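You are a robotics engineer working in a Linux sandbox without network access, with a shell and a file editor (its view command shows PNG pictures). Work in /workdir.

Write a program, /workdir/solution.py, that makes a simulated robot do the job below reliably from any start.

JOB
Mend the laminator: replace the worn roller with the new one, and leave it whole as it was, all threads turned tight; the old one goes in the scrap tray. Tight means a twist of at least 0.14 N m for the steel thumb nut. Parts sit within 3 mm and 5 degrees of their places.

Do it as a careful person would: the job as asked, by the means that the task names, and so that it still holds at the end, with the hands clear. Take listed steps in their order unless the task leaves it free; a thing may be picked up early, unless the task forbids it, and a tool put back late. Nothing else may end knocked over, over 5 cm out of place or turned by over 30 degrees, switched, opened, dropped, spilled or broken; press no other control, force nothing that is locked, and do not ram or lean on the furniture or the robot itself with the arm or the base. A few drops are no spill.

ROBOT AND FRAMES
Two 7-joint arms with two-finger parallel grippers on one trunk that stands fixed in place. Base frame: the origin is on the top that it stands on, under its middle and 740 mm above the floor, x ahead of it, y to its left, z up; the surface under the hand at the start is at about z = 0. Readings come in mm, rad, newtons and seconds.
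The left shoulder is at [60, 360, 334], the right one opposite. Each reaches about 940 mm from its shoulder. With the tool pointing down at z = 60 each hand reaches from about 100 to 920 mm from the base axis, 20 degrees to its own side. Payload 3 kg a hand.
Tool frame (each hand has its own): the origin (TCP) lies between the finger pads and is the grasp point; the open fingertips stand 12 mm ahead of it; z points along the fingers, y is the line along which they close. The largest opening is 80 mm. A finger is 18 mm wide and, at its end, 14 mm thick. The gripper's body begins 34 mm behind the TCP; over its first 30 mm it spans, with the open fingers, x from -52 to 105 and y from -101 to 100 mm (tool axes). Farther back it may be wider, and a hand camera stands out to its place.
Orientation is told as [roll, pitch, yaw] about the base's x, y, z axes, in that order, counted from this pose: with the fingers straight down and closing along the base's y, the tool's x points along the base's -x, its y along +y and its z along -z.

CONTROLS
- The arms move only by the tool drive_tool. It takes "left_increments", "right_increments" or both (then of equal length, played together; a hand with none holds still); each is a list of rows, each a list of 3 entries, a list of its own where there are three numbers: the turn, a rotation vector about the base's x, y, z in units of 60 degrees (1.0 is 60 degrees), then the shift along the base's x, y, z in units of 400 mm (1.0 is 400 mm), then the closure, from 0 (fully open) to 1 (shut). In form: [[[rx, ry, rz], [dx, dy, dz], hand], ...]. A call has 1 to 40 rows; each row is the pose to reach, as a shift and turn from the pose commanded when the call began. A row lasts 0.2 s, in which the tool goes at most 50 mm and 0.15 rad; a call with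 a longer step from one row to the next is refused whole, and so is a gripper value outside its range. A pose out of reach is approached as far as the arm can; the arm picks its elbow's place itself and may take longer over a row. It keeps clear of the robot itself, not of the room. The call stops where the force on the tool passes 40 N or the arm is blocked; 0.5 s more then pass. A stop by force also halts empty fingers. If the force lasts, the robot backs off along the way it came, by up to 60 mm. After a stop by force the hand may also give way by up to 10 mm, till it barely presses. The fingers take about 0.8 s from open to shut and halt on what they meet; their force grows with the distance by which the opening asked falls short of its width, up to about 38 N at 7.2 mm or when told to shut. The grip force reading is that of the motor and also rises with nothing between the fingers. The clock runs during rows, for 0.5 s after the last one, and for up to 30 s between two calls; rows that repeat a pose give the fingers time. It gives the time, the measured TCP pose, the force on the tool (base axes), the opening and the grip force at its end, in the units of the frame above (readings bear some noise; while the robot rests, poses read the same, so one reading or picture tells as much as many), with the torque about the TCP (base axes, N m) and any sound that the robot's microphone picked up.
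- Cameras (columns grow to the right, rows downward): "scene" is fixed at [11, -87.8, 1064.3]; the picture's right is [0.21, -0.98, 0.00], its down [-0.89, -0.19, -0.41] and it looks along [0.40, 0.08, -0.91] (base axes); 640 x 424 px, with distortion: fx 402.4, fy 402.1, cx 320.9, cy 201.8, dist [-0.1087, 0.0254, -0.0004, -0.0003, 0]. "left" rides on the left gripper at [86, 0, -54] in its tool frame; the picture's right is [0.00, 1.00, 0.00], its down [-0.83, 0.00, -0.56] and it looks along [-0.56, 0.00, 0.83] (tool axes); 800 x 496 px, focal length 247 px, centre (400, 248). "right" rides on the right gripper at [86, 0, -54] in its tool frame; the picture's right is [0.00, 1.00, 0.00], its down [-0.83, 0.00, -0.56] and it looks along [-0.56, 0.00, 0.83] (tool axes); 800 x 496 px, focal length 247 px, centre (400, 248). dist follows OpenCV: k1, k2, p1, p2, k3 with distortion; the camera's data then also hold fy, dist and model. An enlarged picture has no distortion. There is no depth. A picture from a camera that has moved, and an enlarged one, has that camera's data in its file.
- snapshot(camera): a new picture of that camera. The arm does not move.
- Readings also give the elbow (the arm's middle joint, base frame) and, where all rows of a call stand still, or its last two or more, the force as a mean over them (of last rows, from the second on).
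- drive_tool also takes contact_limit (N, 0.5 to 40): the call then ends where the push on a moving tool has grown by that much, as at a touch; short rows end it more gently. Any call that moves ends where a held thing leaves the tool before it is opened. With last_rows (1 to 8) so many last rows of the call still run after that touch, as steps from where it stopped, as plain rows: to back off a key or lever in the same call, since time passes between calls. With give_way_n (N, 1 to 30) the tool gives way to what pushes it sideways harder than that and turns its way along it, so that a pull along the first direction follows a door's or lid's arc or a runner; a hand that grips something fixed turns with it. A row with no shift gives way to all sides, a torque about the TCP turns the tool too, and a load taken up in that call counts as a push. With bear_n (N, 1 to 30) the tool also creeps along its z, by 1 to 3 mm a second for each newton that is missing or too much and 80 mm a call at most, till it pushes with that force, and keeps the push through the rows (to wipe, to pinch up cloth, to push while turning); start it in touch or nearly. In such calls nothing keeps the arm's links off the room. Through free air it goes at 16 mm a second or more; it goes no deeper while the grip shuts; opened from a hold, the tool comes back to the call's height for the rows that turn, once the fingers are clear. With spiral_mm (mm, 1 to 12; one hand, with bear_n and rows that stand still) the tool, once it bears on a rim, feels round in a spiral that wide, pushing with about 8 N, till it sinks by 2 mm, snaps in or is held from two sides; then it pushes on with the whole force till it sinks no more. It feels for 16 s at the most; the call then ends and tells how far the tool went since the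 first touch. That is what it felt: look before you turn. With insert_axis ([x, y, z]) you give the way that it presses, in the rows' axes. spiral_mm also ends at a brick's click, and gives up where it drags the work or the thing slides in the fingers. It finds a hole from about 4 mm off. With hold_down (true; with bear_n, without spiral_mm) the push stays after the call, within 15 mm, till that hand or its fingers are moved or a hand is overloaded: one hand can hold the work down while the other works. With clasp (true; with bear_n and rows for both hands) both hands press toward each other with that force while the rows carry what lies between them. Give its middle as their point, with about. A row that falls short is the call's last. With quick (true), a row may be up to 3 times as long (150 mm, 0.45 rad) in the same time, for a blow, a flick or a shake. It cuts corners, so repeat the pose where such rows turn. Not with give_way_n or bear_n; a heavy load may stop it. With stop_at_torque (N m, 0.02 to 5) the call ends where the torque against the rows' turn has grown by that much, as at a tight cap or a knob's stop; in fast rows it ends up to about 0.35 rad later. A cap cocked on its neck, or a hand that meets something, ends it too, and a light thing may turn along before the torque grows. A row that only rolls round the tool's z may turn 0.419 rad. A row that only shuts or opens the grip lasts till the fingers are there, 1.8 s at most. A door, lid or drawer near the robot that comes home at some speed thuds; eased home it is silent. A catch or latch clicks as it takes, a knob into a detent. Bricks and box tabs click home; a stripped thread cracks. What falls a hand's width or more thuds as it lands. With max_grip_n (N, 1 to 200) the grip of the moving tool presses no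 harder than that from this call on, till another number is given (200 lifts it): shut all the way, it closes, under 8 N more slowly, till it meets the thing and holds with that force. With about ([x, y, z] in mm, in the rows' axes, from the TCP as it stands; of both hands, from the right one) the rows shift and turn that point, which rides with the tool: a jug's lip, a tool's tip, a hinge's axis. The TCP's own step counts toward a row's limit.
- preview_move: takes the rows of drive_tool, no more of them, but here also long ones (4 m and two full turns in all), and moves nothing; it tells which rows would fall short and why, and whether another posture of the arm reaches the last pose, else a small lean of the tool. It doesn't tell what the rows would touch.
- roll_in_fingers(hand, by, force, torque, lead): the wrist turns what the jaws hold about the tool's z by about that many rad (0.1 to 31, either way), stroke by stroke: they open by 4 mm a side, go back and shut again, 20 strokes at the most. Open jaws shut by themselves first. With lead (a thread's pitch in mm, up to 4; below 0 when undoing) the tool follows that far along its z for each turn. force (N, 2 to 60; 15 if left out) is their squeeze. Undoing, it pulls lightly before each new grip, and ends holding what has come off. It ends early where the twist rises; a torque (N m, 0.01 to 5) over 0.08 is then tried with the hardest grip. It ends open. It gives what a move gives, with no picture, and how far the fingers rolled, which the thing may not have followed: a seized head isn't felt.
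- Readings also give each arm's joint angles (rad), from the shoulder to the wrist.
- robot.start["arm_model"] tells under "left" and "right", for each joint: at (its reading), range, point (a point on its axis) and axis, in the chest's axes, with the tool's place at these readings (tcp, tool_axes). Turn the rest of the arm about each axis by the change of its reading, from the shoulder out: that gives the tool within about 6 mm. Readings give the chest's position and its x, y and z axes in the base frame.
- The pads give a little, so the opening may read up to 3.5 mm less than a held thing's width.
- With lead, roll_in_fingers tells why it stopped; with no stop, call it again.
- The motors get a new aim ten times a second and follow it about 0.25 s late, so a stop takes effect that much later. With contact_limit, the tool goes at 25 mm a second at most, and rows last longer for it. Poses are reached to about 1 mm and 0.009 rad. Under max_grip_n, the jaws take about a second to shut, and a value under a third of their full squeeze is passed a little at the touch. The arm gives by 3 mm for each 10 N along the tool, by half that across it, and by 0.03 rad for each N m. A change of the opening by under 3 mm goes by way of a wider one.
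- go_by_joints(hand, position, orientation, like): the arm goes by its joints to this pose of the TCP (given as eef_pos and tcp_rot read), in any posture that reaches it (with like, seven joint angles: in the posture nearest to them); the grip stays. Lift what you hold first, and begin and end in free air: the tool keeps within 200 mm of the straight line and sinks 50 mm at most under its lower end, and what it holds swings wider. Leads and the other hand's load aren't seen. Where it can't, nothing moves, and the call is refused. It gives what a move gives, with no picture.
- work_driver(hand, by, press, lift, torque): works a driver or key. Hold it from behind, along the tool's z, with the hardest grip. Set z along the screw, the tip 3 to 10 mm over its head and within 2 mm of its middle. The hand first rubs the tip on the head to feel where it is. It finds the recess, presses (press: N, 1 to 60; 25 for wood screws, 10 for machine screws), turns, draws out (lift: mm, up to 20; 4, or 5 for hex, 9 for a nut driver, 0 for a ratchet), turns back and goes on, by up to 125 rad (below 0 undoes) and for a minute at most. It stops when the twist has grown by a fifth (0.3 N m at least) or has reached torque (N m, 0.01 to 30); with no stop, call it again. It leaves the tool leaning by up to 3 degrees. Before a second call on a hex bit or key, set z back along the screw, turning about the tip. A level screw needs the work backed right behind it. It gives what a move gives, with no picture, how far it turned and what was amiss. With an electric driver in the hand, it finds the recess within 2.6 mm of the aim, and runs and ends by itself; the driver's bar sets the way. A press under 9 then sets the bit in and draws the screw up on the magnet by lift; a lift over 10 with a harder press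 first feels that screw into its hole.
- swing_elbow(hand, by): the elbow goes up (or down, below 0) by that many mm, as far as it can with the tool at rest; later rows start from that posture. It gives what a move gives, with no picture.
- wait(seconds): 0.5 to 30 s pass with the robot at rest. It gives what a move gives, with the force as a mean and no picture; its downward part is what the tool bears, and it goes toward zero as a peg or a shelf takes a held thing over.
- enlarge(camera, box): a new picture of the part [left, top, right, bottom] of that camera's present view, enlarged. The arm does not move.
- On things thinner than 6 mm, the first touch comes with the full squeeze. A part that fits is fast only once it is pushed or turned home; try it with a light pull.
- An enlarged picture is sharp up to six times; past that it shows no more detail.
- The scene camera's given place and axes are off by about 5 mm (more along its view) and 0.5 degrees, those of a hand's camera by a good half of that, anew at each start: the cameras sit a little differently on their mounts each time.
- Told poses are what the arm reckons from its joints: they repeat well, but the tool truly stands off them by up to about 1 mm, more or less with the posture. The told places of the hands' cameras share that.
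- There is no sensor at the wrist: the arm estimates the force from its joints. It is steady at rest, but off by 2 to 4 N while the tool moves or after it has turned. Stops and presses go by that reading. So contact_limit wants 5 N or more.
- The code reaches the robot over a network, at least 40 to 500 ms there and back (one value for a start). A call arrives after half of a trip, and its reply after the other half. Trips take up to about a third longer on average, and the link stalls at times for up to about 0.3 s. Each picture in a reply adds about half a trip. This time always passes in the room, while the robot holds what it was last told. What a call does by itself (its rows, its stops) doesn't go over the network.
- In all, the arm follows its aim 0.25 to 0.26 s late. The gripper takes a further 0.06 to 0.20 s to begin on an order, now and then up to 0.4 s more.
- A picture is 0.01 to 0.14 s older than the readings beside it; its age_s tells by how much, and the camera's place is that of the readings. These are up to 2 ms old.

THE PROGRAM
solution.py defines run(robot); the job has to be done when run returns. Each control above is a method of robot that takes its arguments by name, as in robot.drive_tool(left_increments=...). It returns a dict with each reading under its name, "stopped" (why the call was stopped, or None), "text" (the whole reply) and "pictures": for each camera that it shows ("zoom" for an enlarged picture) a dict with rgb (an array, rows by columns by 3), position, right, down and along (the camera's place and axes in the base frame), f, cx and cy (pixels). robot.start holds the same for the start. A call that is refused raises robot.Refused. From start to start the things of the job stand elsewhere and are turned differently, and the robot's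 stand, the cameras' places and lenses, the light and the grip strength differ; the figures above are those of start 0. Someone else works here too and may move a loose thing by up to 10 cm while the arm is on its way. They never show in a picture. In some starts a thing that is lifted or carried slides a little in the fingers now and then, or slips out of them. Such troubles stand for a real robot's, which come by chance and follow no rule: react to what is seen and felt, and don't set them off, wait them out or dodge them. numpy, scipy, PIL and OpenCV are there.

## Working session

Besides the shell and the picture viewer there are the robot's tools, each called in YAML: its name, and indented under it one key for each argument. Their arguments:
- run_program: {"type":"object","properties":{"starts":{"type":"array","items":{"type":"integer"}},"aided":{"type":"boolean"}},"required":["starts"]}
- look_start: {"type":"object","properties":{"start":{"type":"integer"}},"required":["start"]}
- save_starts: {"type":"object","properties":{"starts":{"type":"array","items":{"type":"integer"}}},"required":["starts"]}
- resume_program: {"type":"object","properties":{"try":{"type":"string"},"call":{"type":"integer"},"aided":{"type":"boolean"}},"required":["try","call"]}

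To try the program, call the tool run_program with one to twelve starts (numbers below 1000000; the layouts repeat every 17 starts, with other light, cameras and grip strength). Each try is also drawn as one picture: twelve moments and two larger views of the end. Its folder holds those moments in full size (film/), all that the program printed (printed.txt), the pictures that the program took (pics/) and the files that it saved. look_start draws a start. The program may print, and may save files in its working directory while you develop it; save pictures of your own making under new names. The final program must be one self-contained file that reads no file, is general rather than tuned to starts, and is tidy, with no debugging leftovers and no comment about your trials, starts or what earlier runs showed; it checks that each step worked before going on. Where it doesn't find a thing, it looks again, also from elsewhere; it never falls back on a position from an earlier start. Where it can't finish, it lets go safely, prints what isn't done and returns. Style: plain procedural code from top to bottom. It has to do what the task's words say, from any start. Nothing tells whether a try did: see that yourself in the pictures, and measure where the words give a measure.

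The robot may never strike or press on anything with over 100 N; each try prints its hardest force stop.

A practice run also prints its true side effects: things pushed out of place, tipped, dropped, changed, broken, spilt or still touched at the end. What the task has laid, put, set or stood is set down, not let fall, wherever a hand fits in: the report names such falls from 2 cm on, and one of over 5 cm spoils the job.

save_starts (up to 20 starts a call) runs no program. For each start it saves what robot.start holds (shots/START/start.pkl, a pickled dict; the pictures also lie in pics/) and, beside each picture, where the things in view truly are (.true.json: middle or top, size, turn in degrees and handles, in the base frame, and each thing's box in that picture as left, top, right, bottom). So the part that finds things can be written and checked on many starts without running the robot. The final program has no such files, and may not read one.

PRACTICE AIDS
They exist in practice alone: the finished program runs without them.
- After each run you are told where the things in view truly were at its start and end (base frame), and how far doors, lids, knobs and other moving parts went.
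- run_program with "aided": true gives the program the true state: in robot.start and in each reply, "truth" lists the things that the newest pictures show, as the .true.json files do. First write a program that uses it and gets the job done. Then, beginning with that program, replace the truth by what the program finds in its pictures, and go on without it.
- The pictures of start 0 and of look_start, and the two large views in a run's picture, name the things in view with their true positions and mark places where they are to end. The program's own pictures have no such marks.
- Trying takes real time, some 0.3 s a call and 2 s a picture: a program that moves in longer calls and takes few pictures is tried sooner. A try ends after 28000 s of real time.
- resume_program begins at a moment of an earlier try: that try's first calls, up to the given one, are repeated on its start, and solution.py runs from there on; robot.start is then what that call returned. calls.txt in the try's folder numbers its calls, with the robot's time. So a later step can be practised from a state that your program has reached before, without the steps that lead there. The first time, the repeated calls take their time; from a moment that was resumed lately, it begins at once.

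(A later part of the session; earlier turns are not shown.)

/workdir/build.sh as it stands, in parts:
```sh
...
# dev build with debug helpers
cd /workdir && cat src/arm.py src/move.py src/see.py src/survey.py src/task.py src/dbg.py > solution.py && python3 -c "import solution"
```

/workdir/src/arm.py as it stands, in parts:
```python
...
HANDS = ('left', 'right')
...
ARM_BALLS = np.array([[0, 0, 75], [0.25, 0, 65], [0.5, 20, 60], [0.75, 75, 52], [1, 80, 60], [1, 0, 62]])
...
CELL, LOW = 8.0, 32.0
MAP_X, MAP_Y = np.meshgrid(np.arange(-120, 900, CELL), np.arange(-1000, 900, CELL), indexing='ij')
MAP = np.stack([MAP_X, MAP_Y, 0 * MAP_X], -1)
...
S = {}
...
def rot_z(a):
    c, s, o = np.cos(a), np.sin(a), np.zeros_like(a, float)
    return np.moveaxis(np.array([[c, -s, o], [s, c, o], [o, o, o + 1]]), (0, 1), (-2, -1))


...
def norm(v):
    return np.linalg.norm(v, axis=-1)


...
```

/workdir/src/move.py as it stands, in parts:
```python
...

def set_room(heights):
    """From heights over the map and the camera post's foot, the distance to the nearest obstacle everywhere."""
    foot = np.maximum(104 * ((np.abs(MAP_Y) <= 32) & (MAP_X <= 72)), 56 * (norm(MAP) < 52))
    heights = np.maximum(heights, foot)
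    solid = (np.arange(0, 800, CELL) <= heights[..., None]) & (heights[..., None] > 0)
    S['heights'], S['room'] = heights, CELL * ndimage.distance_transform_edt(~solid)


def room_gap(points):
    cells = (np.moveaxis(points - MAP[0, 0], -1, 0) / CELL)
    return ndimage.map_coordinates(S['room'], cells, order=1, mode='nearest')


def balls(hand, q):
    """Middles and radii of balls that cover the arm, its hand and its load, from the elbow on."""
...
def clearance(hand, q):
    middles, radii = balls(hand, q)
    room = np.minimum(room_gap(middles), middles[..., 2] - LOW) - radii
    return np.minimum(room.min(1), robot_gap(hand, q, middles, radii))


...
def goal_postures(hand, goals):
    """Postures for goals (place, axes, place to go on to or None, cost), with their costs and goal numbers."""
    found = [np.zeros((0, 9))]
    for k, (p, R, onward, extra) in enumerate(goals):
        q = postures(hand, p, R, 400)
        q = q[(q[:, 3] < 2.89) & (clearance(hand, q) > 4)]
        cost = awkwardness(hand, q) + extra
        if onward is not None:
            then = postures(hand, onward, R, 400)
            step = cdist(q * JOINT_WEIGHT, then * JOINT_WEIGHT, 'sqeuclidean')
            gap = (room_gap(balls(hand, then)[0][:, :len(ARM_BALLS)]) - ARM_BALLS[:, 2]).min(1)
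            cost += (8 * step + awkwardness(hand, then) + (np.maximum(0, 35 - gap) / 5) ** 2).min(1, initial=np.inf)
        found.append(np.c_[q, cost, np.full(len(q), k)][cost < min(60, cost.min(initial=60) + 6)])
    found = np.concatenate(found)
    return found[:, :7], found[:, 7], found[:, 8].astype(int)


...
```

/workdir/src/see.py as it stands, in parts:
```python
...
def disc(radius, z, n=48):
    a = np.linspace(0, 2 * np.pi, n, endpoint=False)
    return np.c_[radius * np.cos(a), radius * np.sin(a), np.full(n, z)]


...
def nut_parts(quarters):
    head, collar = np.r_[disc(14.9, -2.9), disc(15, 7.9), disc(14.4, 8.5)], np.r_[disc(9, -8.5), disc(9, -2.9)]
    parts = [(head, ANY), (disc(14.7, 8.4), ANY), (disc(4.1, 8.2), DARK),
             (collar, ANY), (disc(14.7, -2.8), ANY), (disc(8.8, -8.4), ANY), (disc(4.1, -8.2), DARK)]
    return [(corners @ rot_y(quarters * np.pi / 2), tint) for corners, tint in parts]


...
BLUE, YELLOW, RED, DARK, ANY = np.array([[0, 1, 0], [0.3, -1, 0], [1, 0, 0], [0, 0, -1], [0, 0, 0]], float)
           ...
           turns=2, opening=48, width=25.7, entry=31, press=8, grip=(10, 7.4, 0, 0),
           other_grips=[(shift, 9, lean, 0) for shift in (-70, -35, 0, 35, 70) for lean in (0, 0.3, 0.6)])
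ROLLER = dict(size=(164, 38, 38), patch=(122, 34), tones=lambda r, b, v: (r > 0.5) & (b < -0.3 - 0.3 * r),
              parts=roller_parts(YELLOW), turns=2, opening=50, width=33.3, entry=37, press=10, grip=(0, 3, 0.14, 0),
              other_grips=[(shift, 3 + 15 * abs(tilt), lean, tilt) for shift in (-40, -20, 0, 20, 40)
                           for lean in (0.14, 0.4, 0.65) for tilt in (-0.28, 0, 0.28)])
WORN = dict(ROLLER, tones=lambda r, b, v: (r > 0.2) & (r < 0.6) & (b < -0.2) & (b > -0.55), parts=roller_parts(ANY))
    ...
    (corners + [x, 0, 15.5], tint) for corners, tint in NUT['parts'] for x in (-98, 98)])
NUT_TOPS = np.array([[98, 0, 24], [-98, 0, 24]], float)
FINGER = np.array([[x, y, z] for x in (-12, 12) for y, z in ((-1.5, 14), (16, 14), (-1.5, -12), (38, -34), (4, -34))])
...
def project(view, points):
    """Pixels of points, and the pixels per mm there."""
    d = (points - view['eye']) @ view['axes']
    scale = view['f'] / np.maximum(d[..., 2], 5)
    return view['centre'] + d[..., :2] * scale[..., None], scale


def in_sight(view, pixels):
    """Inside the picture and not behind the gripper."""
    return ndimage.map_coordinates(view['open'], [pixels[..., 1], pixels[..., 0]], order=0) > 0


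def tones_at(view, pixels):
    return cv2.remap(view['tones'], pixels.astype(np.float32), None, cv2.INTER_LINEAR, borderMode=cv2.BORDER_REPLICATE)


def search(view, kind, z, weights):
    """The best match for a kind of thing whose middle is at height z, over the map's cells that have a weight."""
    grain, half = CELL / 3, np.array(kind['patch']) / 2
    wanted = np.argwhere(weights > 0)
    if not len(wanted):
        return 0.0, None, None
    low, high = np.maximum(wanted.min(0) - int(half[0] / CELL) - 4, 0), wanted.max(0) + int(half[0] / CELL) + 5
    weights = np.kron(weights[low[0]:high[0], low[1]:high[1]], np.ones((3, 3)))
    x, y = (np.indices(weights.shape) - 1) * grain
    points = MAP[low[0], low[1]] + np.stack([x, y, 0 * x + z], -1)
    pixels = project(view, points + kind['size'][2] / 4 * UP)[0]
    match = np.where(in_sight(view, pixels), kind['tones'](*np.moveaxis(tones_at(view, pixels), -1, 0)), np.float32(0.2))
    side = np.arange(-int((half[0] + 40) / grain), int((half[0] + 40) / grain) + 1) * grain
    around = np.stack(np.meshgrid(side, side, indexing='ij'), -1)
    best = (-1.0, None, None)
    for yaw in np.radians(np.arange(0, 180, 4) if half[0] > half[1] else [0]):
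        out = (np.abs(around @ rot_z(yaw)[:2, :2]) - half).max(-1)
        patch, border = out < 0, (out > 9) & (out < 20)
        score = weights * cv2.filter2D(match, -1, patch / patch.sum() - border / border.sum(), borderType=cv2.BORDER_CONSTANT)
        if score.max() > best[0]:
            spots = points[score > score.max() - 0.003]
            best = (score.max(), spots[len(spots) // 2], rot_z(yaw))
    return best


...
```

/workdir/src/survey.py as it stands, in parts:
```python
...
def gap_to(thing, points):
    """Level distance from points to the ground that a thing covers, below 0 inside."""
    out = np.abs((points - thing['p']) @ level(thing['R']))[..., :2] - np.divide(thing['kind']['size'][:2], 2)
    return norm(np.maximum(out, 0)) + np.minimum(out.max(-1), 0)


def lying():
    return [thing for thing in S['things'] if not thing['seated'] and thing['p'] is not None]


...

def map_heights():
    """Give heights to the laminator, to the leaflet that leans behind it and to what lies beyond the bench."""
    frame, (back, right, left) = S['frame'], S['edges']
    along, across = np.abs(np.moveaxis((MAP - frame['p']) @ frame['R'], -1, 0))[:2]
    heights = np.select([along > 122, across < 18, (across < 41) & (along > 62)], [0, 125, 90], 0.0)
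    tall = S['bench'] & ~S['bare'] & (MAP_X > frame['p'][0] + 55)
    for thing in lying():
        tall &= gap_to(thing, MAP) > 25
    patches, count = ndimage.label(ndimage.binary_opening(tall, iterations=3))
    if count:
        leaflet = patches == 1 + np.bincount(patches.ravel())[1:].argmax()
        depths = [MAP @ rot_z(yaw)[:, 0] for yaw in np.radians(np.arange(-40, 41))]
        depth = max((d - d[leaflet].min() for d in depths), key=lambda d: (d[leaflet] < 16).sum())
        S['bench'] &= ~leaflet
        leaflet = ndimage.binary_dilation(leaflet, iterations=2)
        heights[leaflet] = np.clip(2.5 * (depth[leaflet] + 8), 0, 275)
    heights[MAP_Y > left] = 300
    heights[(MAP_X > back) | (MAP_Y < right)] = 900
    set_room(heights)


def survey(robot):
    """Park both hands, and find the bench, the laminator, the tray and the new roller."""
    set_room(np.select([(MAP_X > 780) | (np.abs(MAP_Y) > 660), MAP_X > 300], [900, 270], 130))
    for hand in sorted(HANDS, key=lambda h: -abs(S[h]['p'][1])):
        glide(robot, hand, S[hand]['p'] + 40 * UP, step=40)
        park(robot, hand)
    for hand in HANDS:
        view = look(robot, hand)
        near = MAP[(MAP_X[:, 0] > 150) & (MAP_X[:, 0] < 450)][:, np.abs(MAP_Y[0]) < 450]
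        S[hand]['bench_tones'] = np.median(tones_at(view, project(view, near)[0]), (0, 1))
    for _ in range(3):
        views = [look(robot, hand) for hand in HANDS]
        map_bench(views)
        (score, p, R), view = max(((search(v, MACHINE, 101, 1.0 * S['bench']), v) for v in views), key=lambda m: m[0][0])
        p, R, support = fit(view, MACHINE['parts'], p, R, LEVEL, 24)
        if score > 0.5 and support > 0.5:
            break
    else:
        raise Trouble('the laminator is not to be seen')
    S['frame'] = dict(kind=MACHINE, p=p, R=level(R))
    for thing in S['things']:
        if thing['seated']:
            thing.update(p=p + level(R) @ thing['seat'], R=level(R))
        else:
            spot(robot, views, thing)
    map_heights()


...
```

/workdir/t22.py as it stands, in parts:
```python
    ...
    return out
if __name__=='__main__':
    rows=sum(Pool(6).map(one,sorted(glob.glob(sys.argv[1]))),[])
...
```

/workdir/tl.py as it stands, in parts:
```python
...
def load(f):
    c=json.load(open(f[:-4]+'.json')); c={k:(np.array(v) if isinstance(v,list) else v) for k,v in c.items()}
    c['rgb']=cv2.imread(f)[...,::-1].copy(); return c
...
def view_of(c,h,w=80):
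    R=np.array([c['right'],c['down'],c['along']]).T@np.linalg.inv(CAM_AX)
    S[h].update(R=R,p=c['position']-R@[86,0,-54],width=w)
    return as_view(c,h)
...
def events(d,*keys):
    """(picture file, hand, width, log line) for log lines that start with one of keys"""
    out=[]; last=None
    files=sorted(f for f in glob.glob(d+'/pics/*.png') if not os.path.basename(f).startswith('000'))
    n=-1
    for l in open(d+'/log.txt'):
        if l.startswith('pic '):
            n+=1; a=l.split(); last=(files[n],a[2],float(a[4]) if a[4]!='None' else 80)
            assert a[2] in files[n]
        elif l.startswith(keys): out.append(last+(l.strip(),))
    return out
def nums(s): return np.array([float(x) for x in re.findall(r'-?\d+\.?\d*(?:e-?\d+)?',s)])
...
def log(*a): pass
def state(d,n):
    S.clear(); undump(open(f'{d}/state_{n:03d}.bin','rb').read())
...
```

View /workdir/m.png

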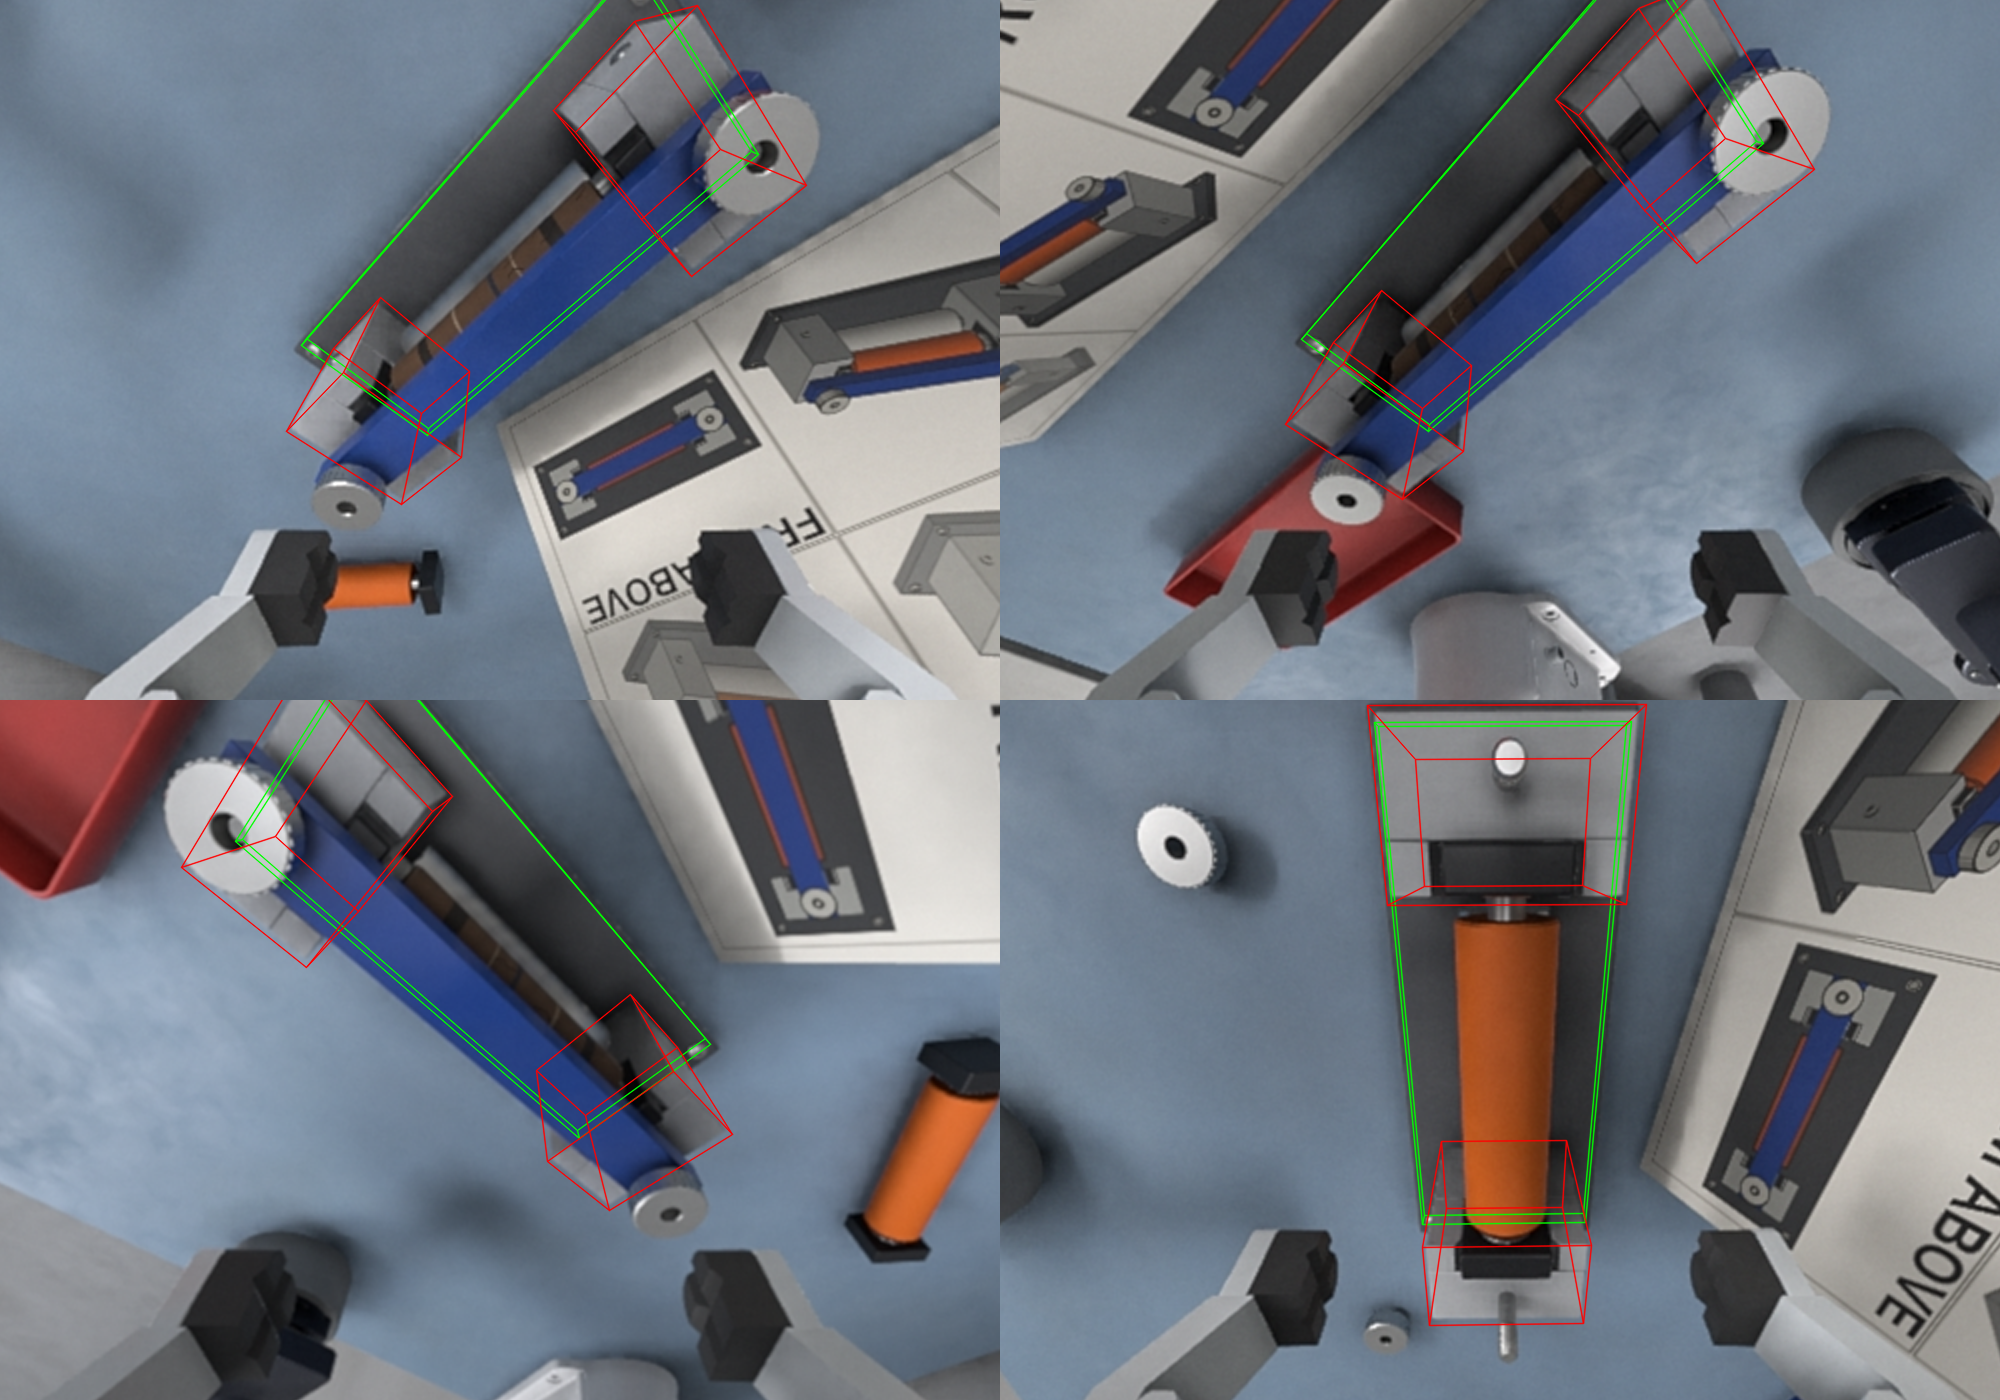

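```bash
cd /workdir && cat > nutset.py <<'E'
# collects (dir, state no, picture files, true loose nuts) for parked views right after each BRING
from tl import *
def cases(dirs):
    for d in dirs:
        files=sorted(f for f in glob.glob(d+'/pics/*.png') if not os.path.basename(f).startswith('000'))
        L=open(d+'/log.txt').read().split('\n'); n=-1
        for i,l in enumerate(L):
            if l.startswith('pic '): n+=1
            if l.startswith('BRING') and 'nut' in l and L[i+1].startswith('pic') and L[i+2].startswith('pic'):
                j=next((k for k in range(i+1,len(L)) if L[k].startswith(('STEP','BRING'))),len(L))
                T=[x for x in L[max(0,i-40):j] if '|T' in x and 'steel' in x]
                T2=[x for x in L[i:j] if '|T' in x and 'steel' in x]
                if not T2: continue
                nuts=[nums(x) for x in T2[0].split('|T')[1].split(';') if 'steel' in x]
                yield d,int(l.split()[1]),l.split()[2],files[n+1:n+3],nuts
if __name__=='__main__':
    ims=[]; seen=set()
    for d,n,name,fs,nuts in cases(sorted(glob.glob('runs/027_start*'))):
        for t in nuts:
            key=(d,tuple((t[:3]/10).round()))
            if t[2]<100 and t[4]>20 and key not in seen:
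                seen.add(key); state(d,n); row=[]
                for h,f in zip(HANDS,fs):
                    c=load(f); v=view_of(c,h); u=project(v,t[:3])[0]
                    row.append(cv2.resize(cv2.getRectSubPix(c['rgb'][...,::-1].copy(),(40,40),tuple(u.astype(float))),None,fx=5,fy=5,interpolation=cv2.INTER_CUBIC))
                im=np.hstack(row); cv2.putText(im,'%s/%d t%d %s'%(d[14:],n,t[4],t[:3].astype(int)),(2,14),0,.5,(0,255,255),1); ims.append(im)
    while len(ims)%4: ims.append(0*ims[0])
    cv2.imwrite('m.png',np.vstack([np.hstack(ims[i:i+4]) for i in range(0,len(ims),4)]))
E
python3 nutset.py
```

```text
(no output)
```

View /workdir/m.png

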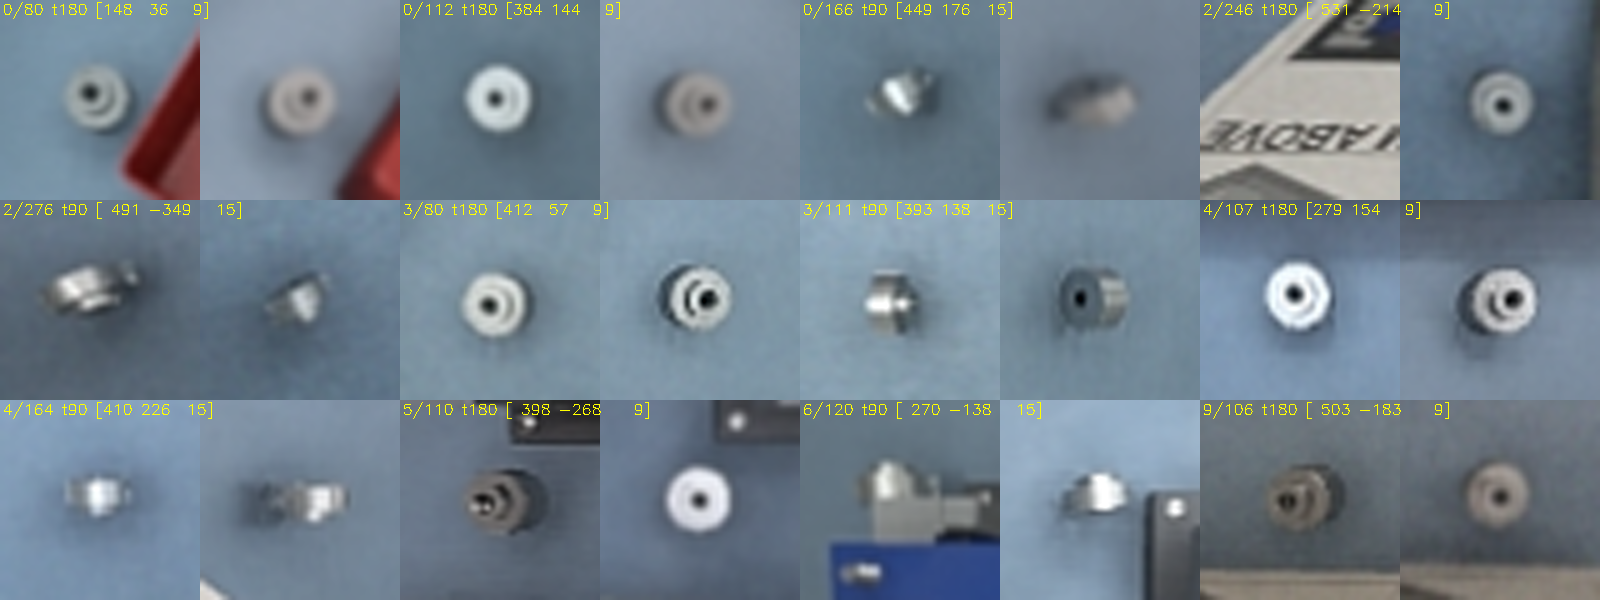

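```bash
cd /workdir && cat > t29.py <<'E'
from tl import *
import collections
rows=[]
for d in sorted(glob.glob('runs/027_start*')):
    last=None
    for l in open(d+'/log.txt'):
        if l.startswith('pic '): last=l.split()[2]
        if l.startswith(('level','odd')) and ' nut' in l[:20]:
            if '|T' in l: T=[nums(x) for x in l.split('|T')[1].split(';') if 'steel' in x]
            a=nums(l.split('|T')[0]); s,q,p=a[0],int(a[1]),a[2:5]
            t=min(T,key=lambda t:norm(t[:3]-p)) if T else None
            ok=t is not None and norm(t[:3]-p)<14
            rows.append((l[:3],last=='zoom',ok,int(round(t[4]/90)) if ok else -1,q,s,d[14:],p,t))
G=collections.defaultdict(list)
for r in rows: G[r[:5]].append(r[5])
for k in sorted(G):
    v=np.array(G[k]); print(k,len(v),np.percentile(v,[0,10,50,90,100]))
for r in rows:
    if (r[2] and (r[5]<0.8 or r[3]!=r[4])): print(r[0],r[1],r[3],r[4],r[5],r[6],r[7],r[8][:5])
E
python3 t29.py | head -70
```

```text
('lev', False, np.False_, -1, 1) 17 [0.14 0.49 0.61 0.69 0.77]
('lev', False, False, -1, 2) 2 [0.94 0.94 0.94 0.94 0.94]
('lev', False, np.True_, 0, 0) 1 [0.94 0.94 0.94 0.94 0.94]
('lev', False, np.True_, 2, 2) 9 [0.92 0.93 0.97 0.97 0.98]
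('lev', True, np.False_, -1, 0) 1 [0.54 0.54 0.54 0.54 0.54]
('lev', True, np.False_, -1, 1) 127 [0.14 0.37 0.63 0.74 0.85]
('lev', True, False, -1, 2) 6 [0.44 0.55 0.92 0.94 0.94]
('lev', True, np.True_, 0, 0) 43 [0.86 0.93 0.96 0.98 0.99]
('lev', True, np.True_, 1, 1) 16 [0.53 0.54 0.81 0.93 0.96]
('lev', True, np.True_, 2, 2) 23 [0.73 0.86 0.95 0.96 0.97]
('odd', False, np.False_, -1, 0) 2 [0.53 0.55 0.62 0.7  0.72]
('odd', False, np.False_, -1, 1) 3 [0.59 0.6  0.62 0.8  0.84]
('odd', False, np.True_, 0, 0) 12 [0.92 0.94 0.98 1.   1.  ]
('odd', True, np.False_, -1, 0) 10 [0.58 0.69 0.9  0.99 1.  ]
('odd', True, np.False_, -1, 1) 63 [0.42 0.53 0.64 0.75 0.92]
('odd', True, np.False_, -1, 2) 2 [0.68 0.68 0.68 0.68 0.68]
('odd', True, np.True_, 0, 0) 60 [0.83 0.97 0.99 1.   1.  ]
('odd', True, np.True_, 1, 1) 1 [0.78 0.78 0.78 0.78 0.78]
('odd', True, np.True_, 2, 2) 2 [0.75 0.75 0.77 0.79 0.79]
lev True 2 2 0.73 0 [147.65  35.71   8.5 ] [148.  36.   9. -90. 180.]
odd True 2 2 0.75 0 [148.72  36.39  10.59] [148.  36.   9. -90. 180.]
lev True 2 2 0.76 0 [383.91 143.54   8.5 ] [384. 144.   9. 177. 180.]
odd True 2 2 0.79 0 [384.96 141.59  11.96] [384. 144.   9. 177. 180.]
lev True 1 1 0.75 2 [ 487.93 -350.59   15.  ] [ 491. -349.   15.  -61.   90.]
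odd True 1 1 0.78 2 [ 488.   -351.15   14.67] [ 491. -349.   15.  -61.   90.]
lev True 1 1 0.55 6 [ 264.54 -132.05   15.  ] [ 270. -138.   15.  -83.   90.]
lev True 1 1 0.53 6 [ 264.49 -131.93   15.  ] [ 270. -138.   15.  -83.   90.]
lev True 1 1 0.58 6 [ 264.52 -132.28   15.  ] [ 270. -138.   15.  -83.   90.]
lev True 1 1 0.54 6 [ 264.44 -132.02   15.  ] [ 270. -138.   15.  -83.   90.]
lev True 1 1 0.54 6 [ 265.1  -131.33   15.  ] [ 270. -138.   15.  -83.   90.]
lev True 1 1 0.53 6 [ 267.73 -133.68   15.  ] [ 270. -138.   15.  -83.   90.]
lev True 1 1 0.58 6 [ 267.71 -133.64   15.  ] [ 270. -138.   15.  -83.   90.]
```

```bash
cd /workdir && cp -r src old/src_027 && python3 - <<'E'
def sub(f,*pairs):
    s=open(f).read()
    for a,b in pairs:
        assert s.count(a)==1,(f,a,s.count(a))
        s=s.replace(a,b)
    open(f,'w').write(s)
open('sub.py','w').write('''def sub(f,*pairs):
    s=open(f).read()
    for a,b in pairs:
        assert s.count(a)==1,(f,a,s.count(a))
        s=s.replace(a,b)
    open(f,'w').write(s)
def swap(f,name,new):
    import re
    s=open(f).read(); m=re.search(r'^def %s\\(.*?(?=^\\S)'%name,s+'\\nX',re.S|re.M); assert m,name
    tail=s[m.end():]
    open(f,'w').write(s[:m.start()]+(new.strip('\\n')+('\\n\\n\\n' if tail else '\\n') if new.strip() else '')+tail)
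''')
from sub import swap
swap('src/move.py','set_room','''
def distances(heights):
    """From heights over the map and the camera post's foot, the distance to the nearest obstacle everywhere."""
    heights = np.max([heights, 104 * ((np.abs(MAP_Y) <= 32) & (MAP_X <= 72)), 56 * (norm(MAP) < 52)], 0)[..., None]
    return CELL * ndimage.distance_transform_edt((np.arange(0, 800, CELL) > heights) | (heights == 0))
''')
swap('src/move.py','room_gap','''
def read_map(values, points):
    cells = np.moveaxis(points - MAP[0, 0], -1, 0)[:values.ndim] / CELL
    return ndimage.map_coordinates(values, cells, order=1, mode='nearest')
''')
sub('src/move.py',("room_gap(middles), middles","read_map(S['room'], middles), middles"),
 ("(room_gap(balls(hand, then)[0][:, :len(ARM_BALLS)])","(read_map(S['room'], balls(hand, then)[0][:, :len(ARM_BALLS)])"))
sub('src/see.py',
 ("np.r_[disc(14.9, -2.9), disc(15, 7.9), disc(14.4, 8.5)]","np.r_[disc(15.1, -2.9), disc(15.2, 7.9), disc(14.7, 8.5)]"),
 ("(disc(14.7, 8.4), ANY)","(disc(15, 8.4), ANY)"),("(disc(14.7, -2.8), ANY)","(disc(15, -2.8), ANY)"),
 ("NUT_TOPS = ","""FRAME_BOXES = [(0, (268, 104, 10)), (0, (134, 34, 57))] + [
    (side * x, size) for x, size in ((89.5, (46, 68, 90)), (98, (8, 8, 121))) for side in (-1, 1)]
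NUT_TOPS = """),
 ("other_grips=[(shift, 9, lean, 0) for shift in (-70, -35, 0, 35, 70) for lean in (0, 0.3, 0.6)])",
  "other_grips=[(shift, 9, lean, 0) for shift in (-100, -70, -35, 0, 35, 70, 100) for lean in (-0.4, 0, 0.4, 0.8)])"),
 ("""for shift in (-40, -20, 0, 20, 40)
                           for lean in (0.14, 0.4, 0.65) for tilt in (-0.28, 0, 0.28)])""",
  """for shift in (-45, -20, 0, 20, 45)
                           for lean in (-0.3, 0.14, 0.5, 0.8) for tilt in (-0.28, 0, 0.28)])"""),
 ("""    match = np.where(in_sight(view, pixels), kind['tones'](*np.moveaxis(tones_at(view, pixels), -1, 0)), np.float32(0.2))
""","""    tones = tones_at(view, pixels)
    match = kind['tones'](*np.moveaxis(tones, -1, 0))
    if 'quarters' in kind:
        levels = (tones * [160, 160, 60] + 128).clip(0, 255).astype(np.uint8)
        match |= norm(1.0 * levels - cv2.medianBlur(levels, 25)) > 14
    match = np.where(in_sight(view, pixels), match, np.float32(0.2))
"""))
swap('src/survey.py','map_heights','''
def map_heights():
    """Give heights to the leaflet that leans behind the laminator, to what lies beyond the bench and to the laminator."""
    frame, (back, right, left) = S['frame'], S['edges']
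    heights = np.select([(MAP_X > back) | (MAP_Y < right), MAP_Y > left], [900, 300], 0.0)
    tall = S['bench'] & ~S['bare'] & (MAP_X > frame['p'][0] + 55)
    for thing in lying():
        tall &= gap_to(thing, MAP) > 25
    patches, count = ndimage.label(ndimage.binary_opening(tall, iterations=3))
    if count:
        leaflet = patches == 1 + np.bincount(patches.ravel())[1:].argmax()
        depths = [MAP @ rot_z(yaw)[:, 0] for yaw in np.radians(np.arange(-40, 41))]
        depth = max((d - d[leaflet].min() for d in depths), key=lambda d: (d[leaflet] < 16).sum())
        S['bench'] &= ~leaflet
        leaflet = ndimage.binary_dilation(leaflet, iterations=2)
        heights[leaflet] = np.maximum(heights, np.clip(2.5 * (depth + 8), 0, 275))[leaflet]
    along, across = np.abs(np.moveaxis((MAP - frame['p']) @ frame['R'], -1, 0))[:2]
    S['heights'] = np.maximum(heights, np.select([along > 122, across < 18, (across < 41) & (along > 62)], [0, 125, 90], 0))
    S['room'], S['surroundings'] = distances(S['heights']), distances(heights)
''')
sub('src/survey.py',("    set_room(np.select([(MAP_X > 780) | (np.abs(MAP_Y) > 660), MAP_X > 300], [900, 270], 130))","    S['room'] = distances(np.select([(MAP_X > 780) | (np.abs(MAP_Y) > 660), MAP_X > 300], [900, 270], 130))"))
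E
grep -n "set_room\|room_gap" src/*.py tl.py; sed -n '/^def survey/,/^def nut_pixels/p' src/survey.py
```

```text
src/dbg.py:40:    set_room(H)
src/dbg.py:81:    S.update(_U(_io.BytesIO(_zl.decompress(blob))).load()); set_room(S['heights'])
src/task.py:21:    body, fingers = room_gap(middles), np.inf
def survey(robot):
    """Park both hands, and find the bench, the laminator, the tray and the new roller."""
    S['room'] = distances(np.select([(MAP_X > 780) | (np.abs(MAP_Y) > 660), MAP_X > 300], [900, 270], 130))
    for hand in sorted(HANDS, key=lambda h: -abs(S[h]['p'][1])):
        glide(robot, hand, S[hand]['p'] + 40 * UP, step=40)
        park(robot, hand)
    for hand in HANDS:
        view = look(robot, hand)
        near = MAP[(MAP_X[:, 0] > 150) & (MAP_X[:, 0] < 450)][:, np.abs(MAP_Y[0]) < 450]
        S[hand]['bench_tones'] = np.median(tones_at(view, project(view, near)[0]), (0, 1))
    for _ in range(3):
        views = [look(robot, hand) for hand in HANDS]
        map_bench(views)
        (score, p, R), view = max(((search(v, MACHINE, 101, 1.0 * S['bench']), v) for v in views), key=lambda m: m[0][0])
        p, R, support = fit(view, MACHINE['parts'], p, R, LEVEL, 24)
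        if score > 0.5 and support > 0.5:
            break
    else:
        raise Trouble('the laminator is not to be seen')
    S['frame'] = dict(kind=MACHINE, p=p, R=level(R))
    for thing in S['things']:
        if thing['seated']:
            thing.update(p=p + level(R) @ thing['seat'], R=level(R))
        else:
            spot(robot, views, thing)
    map_heights()


def nut_pixels(view):
```

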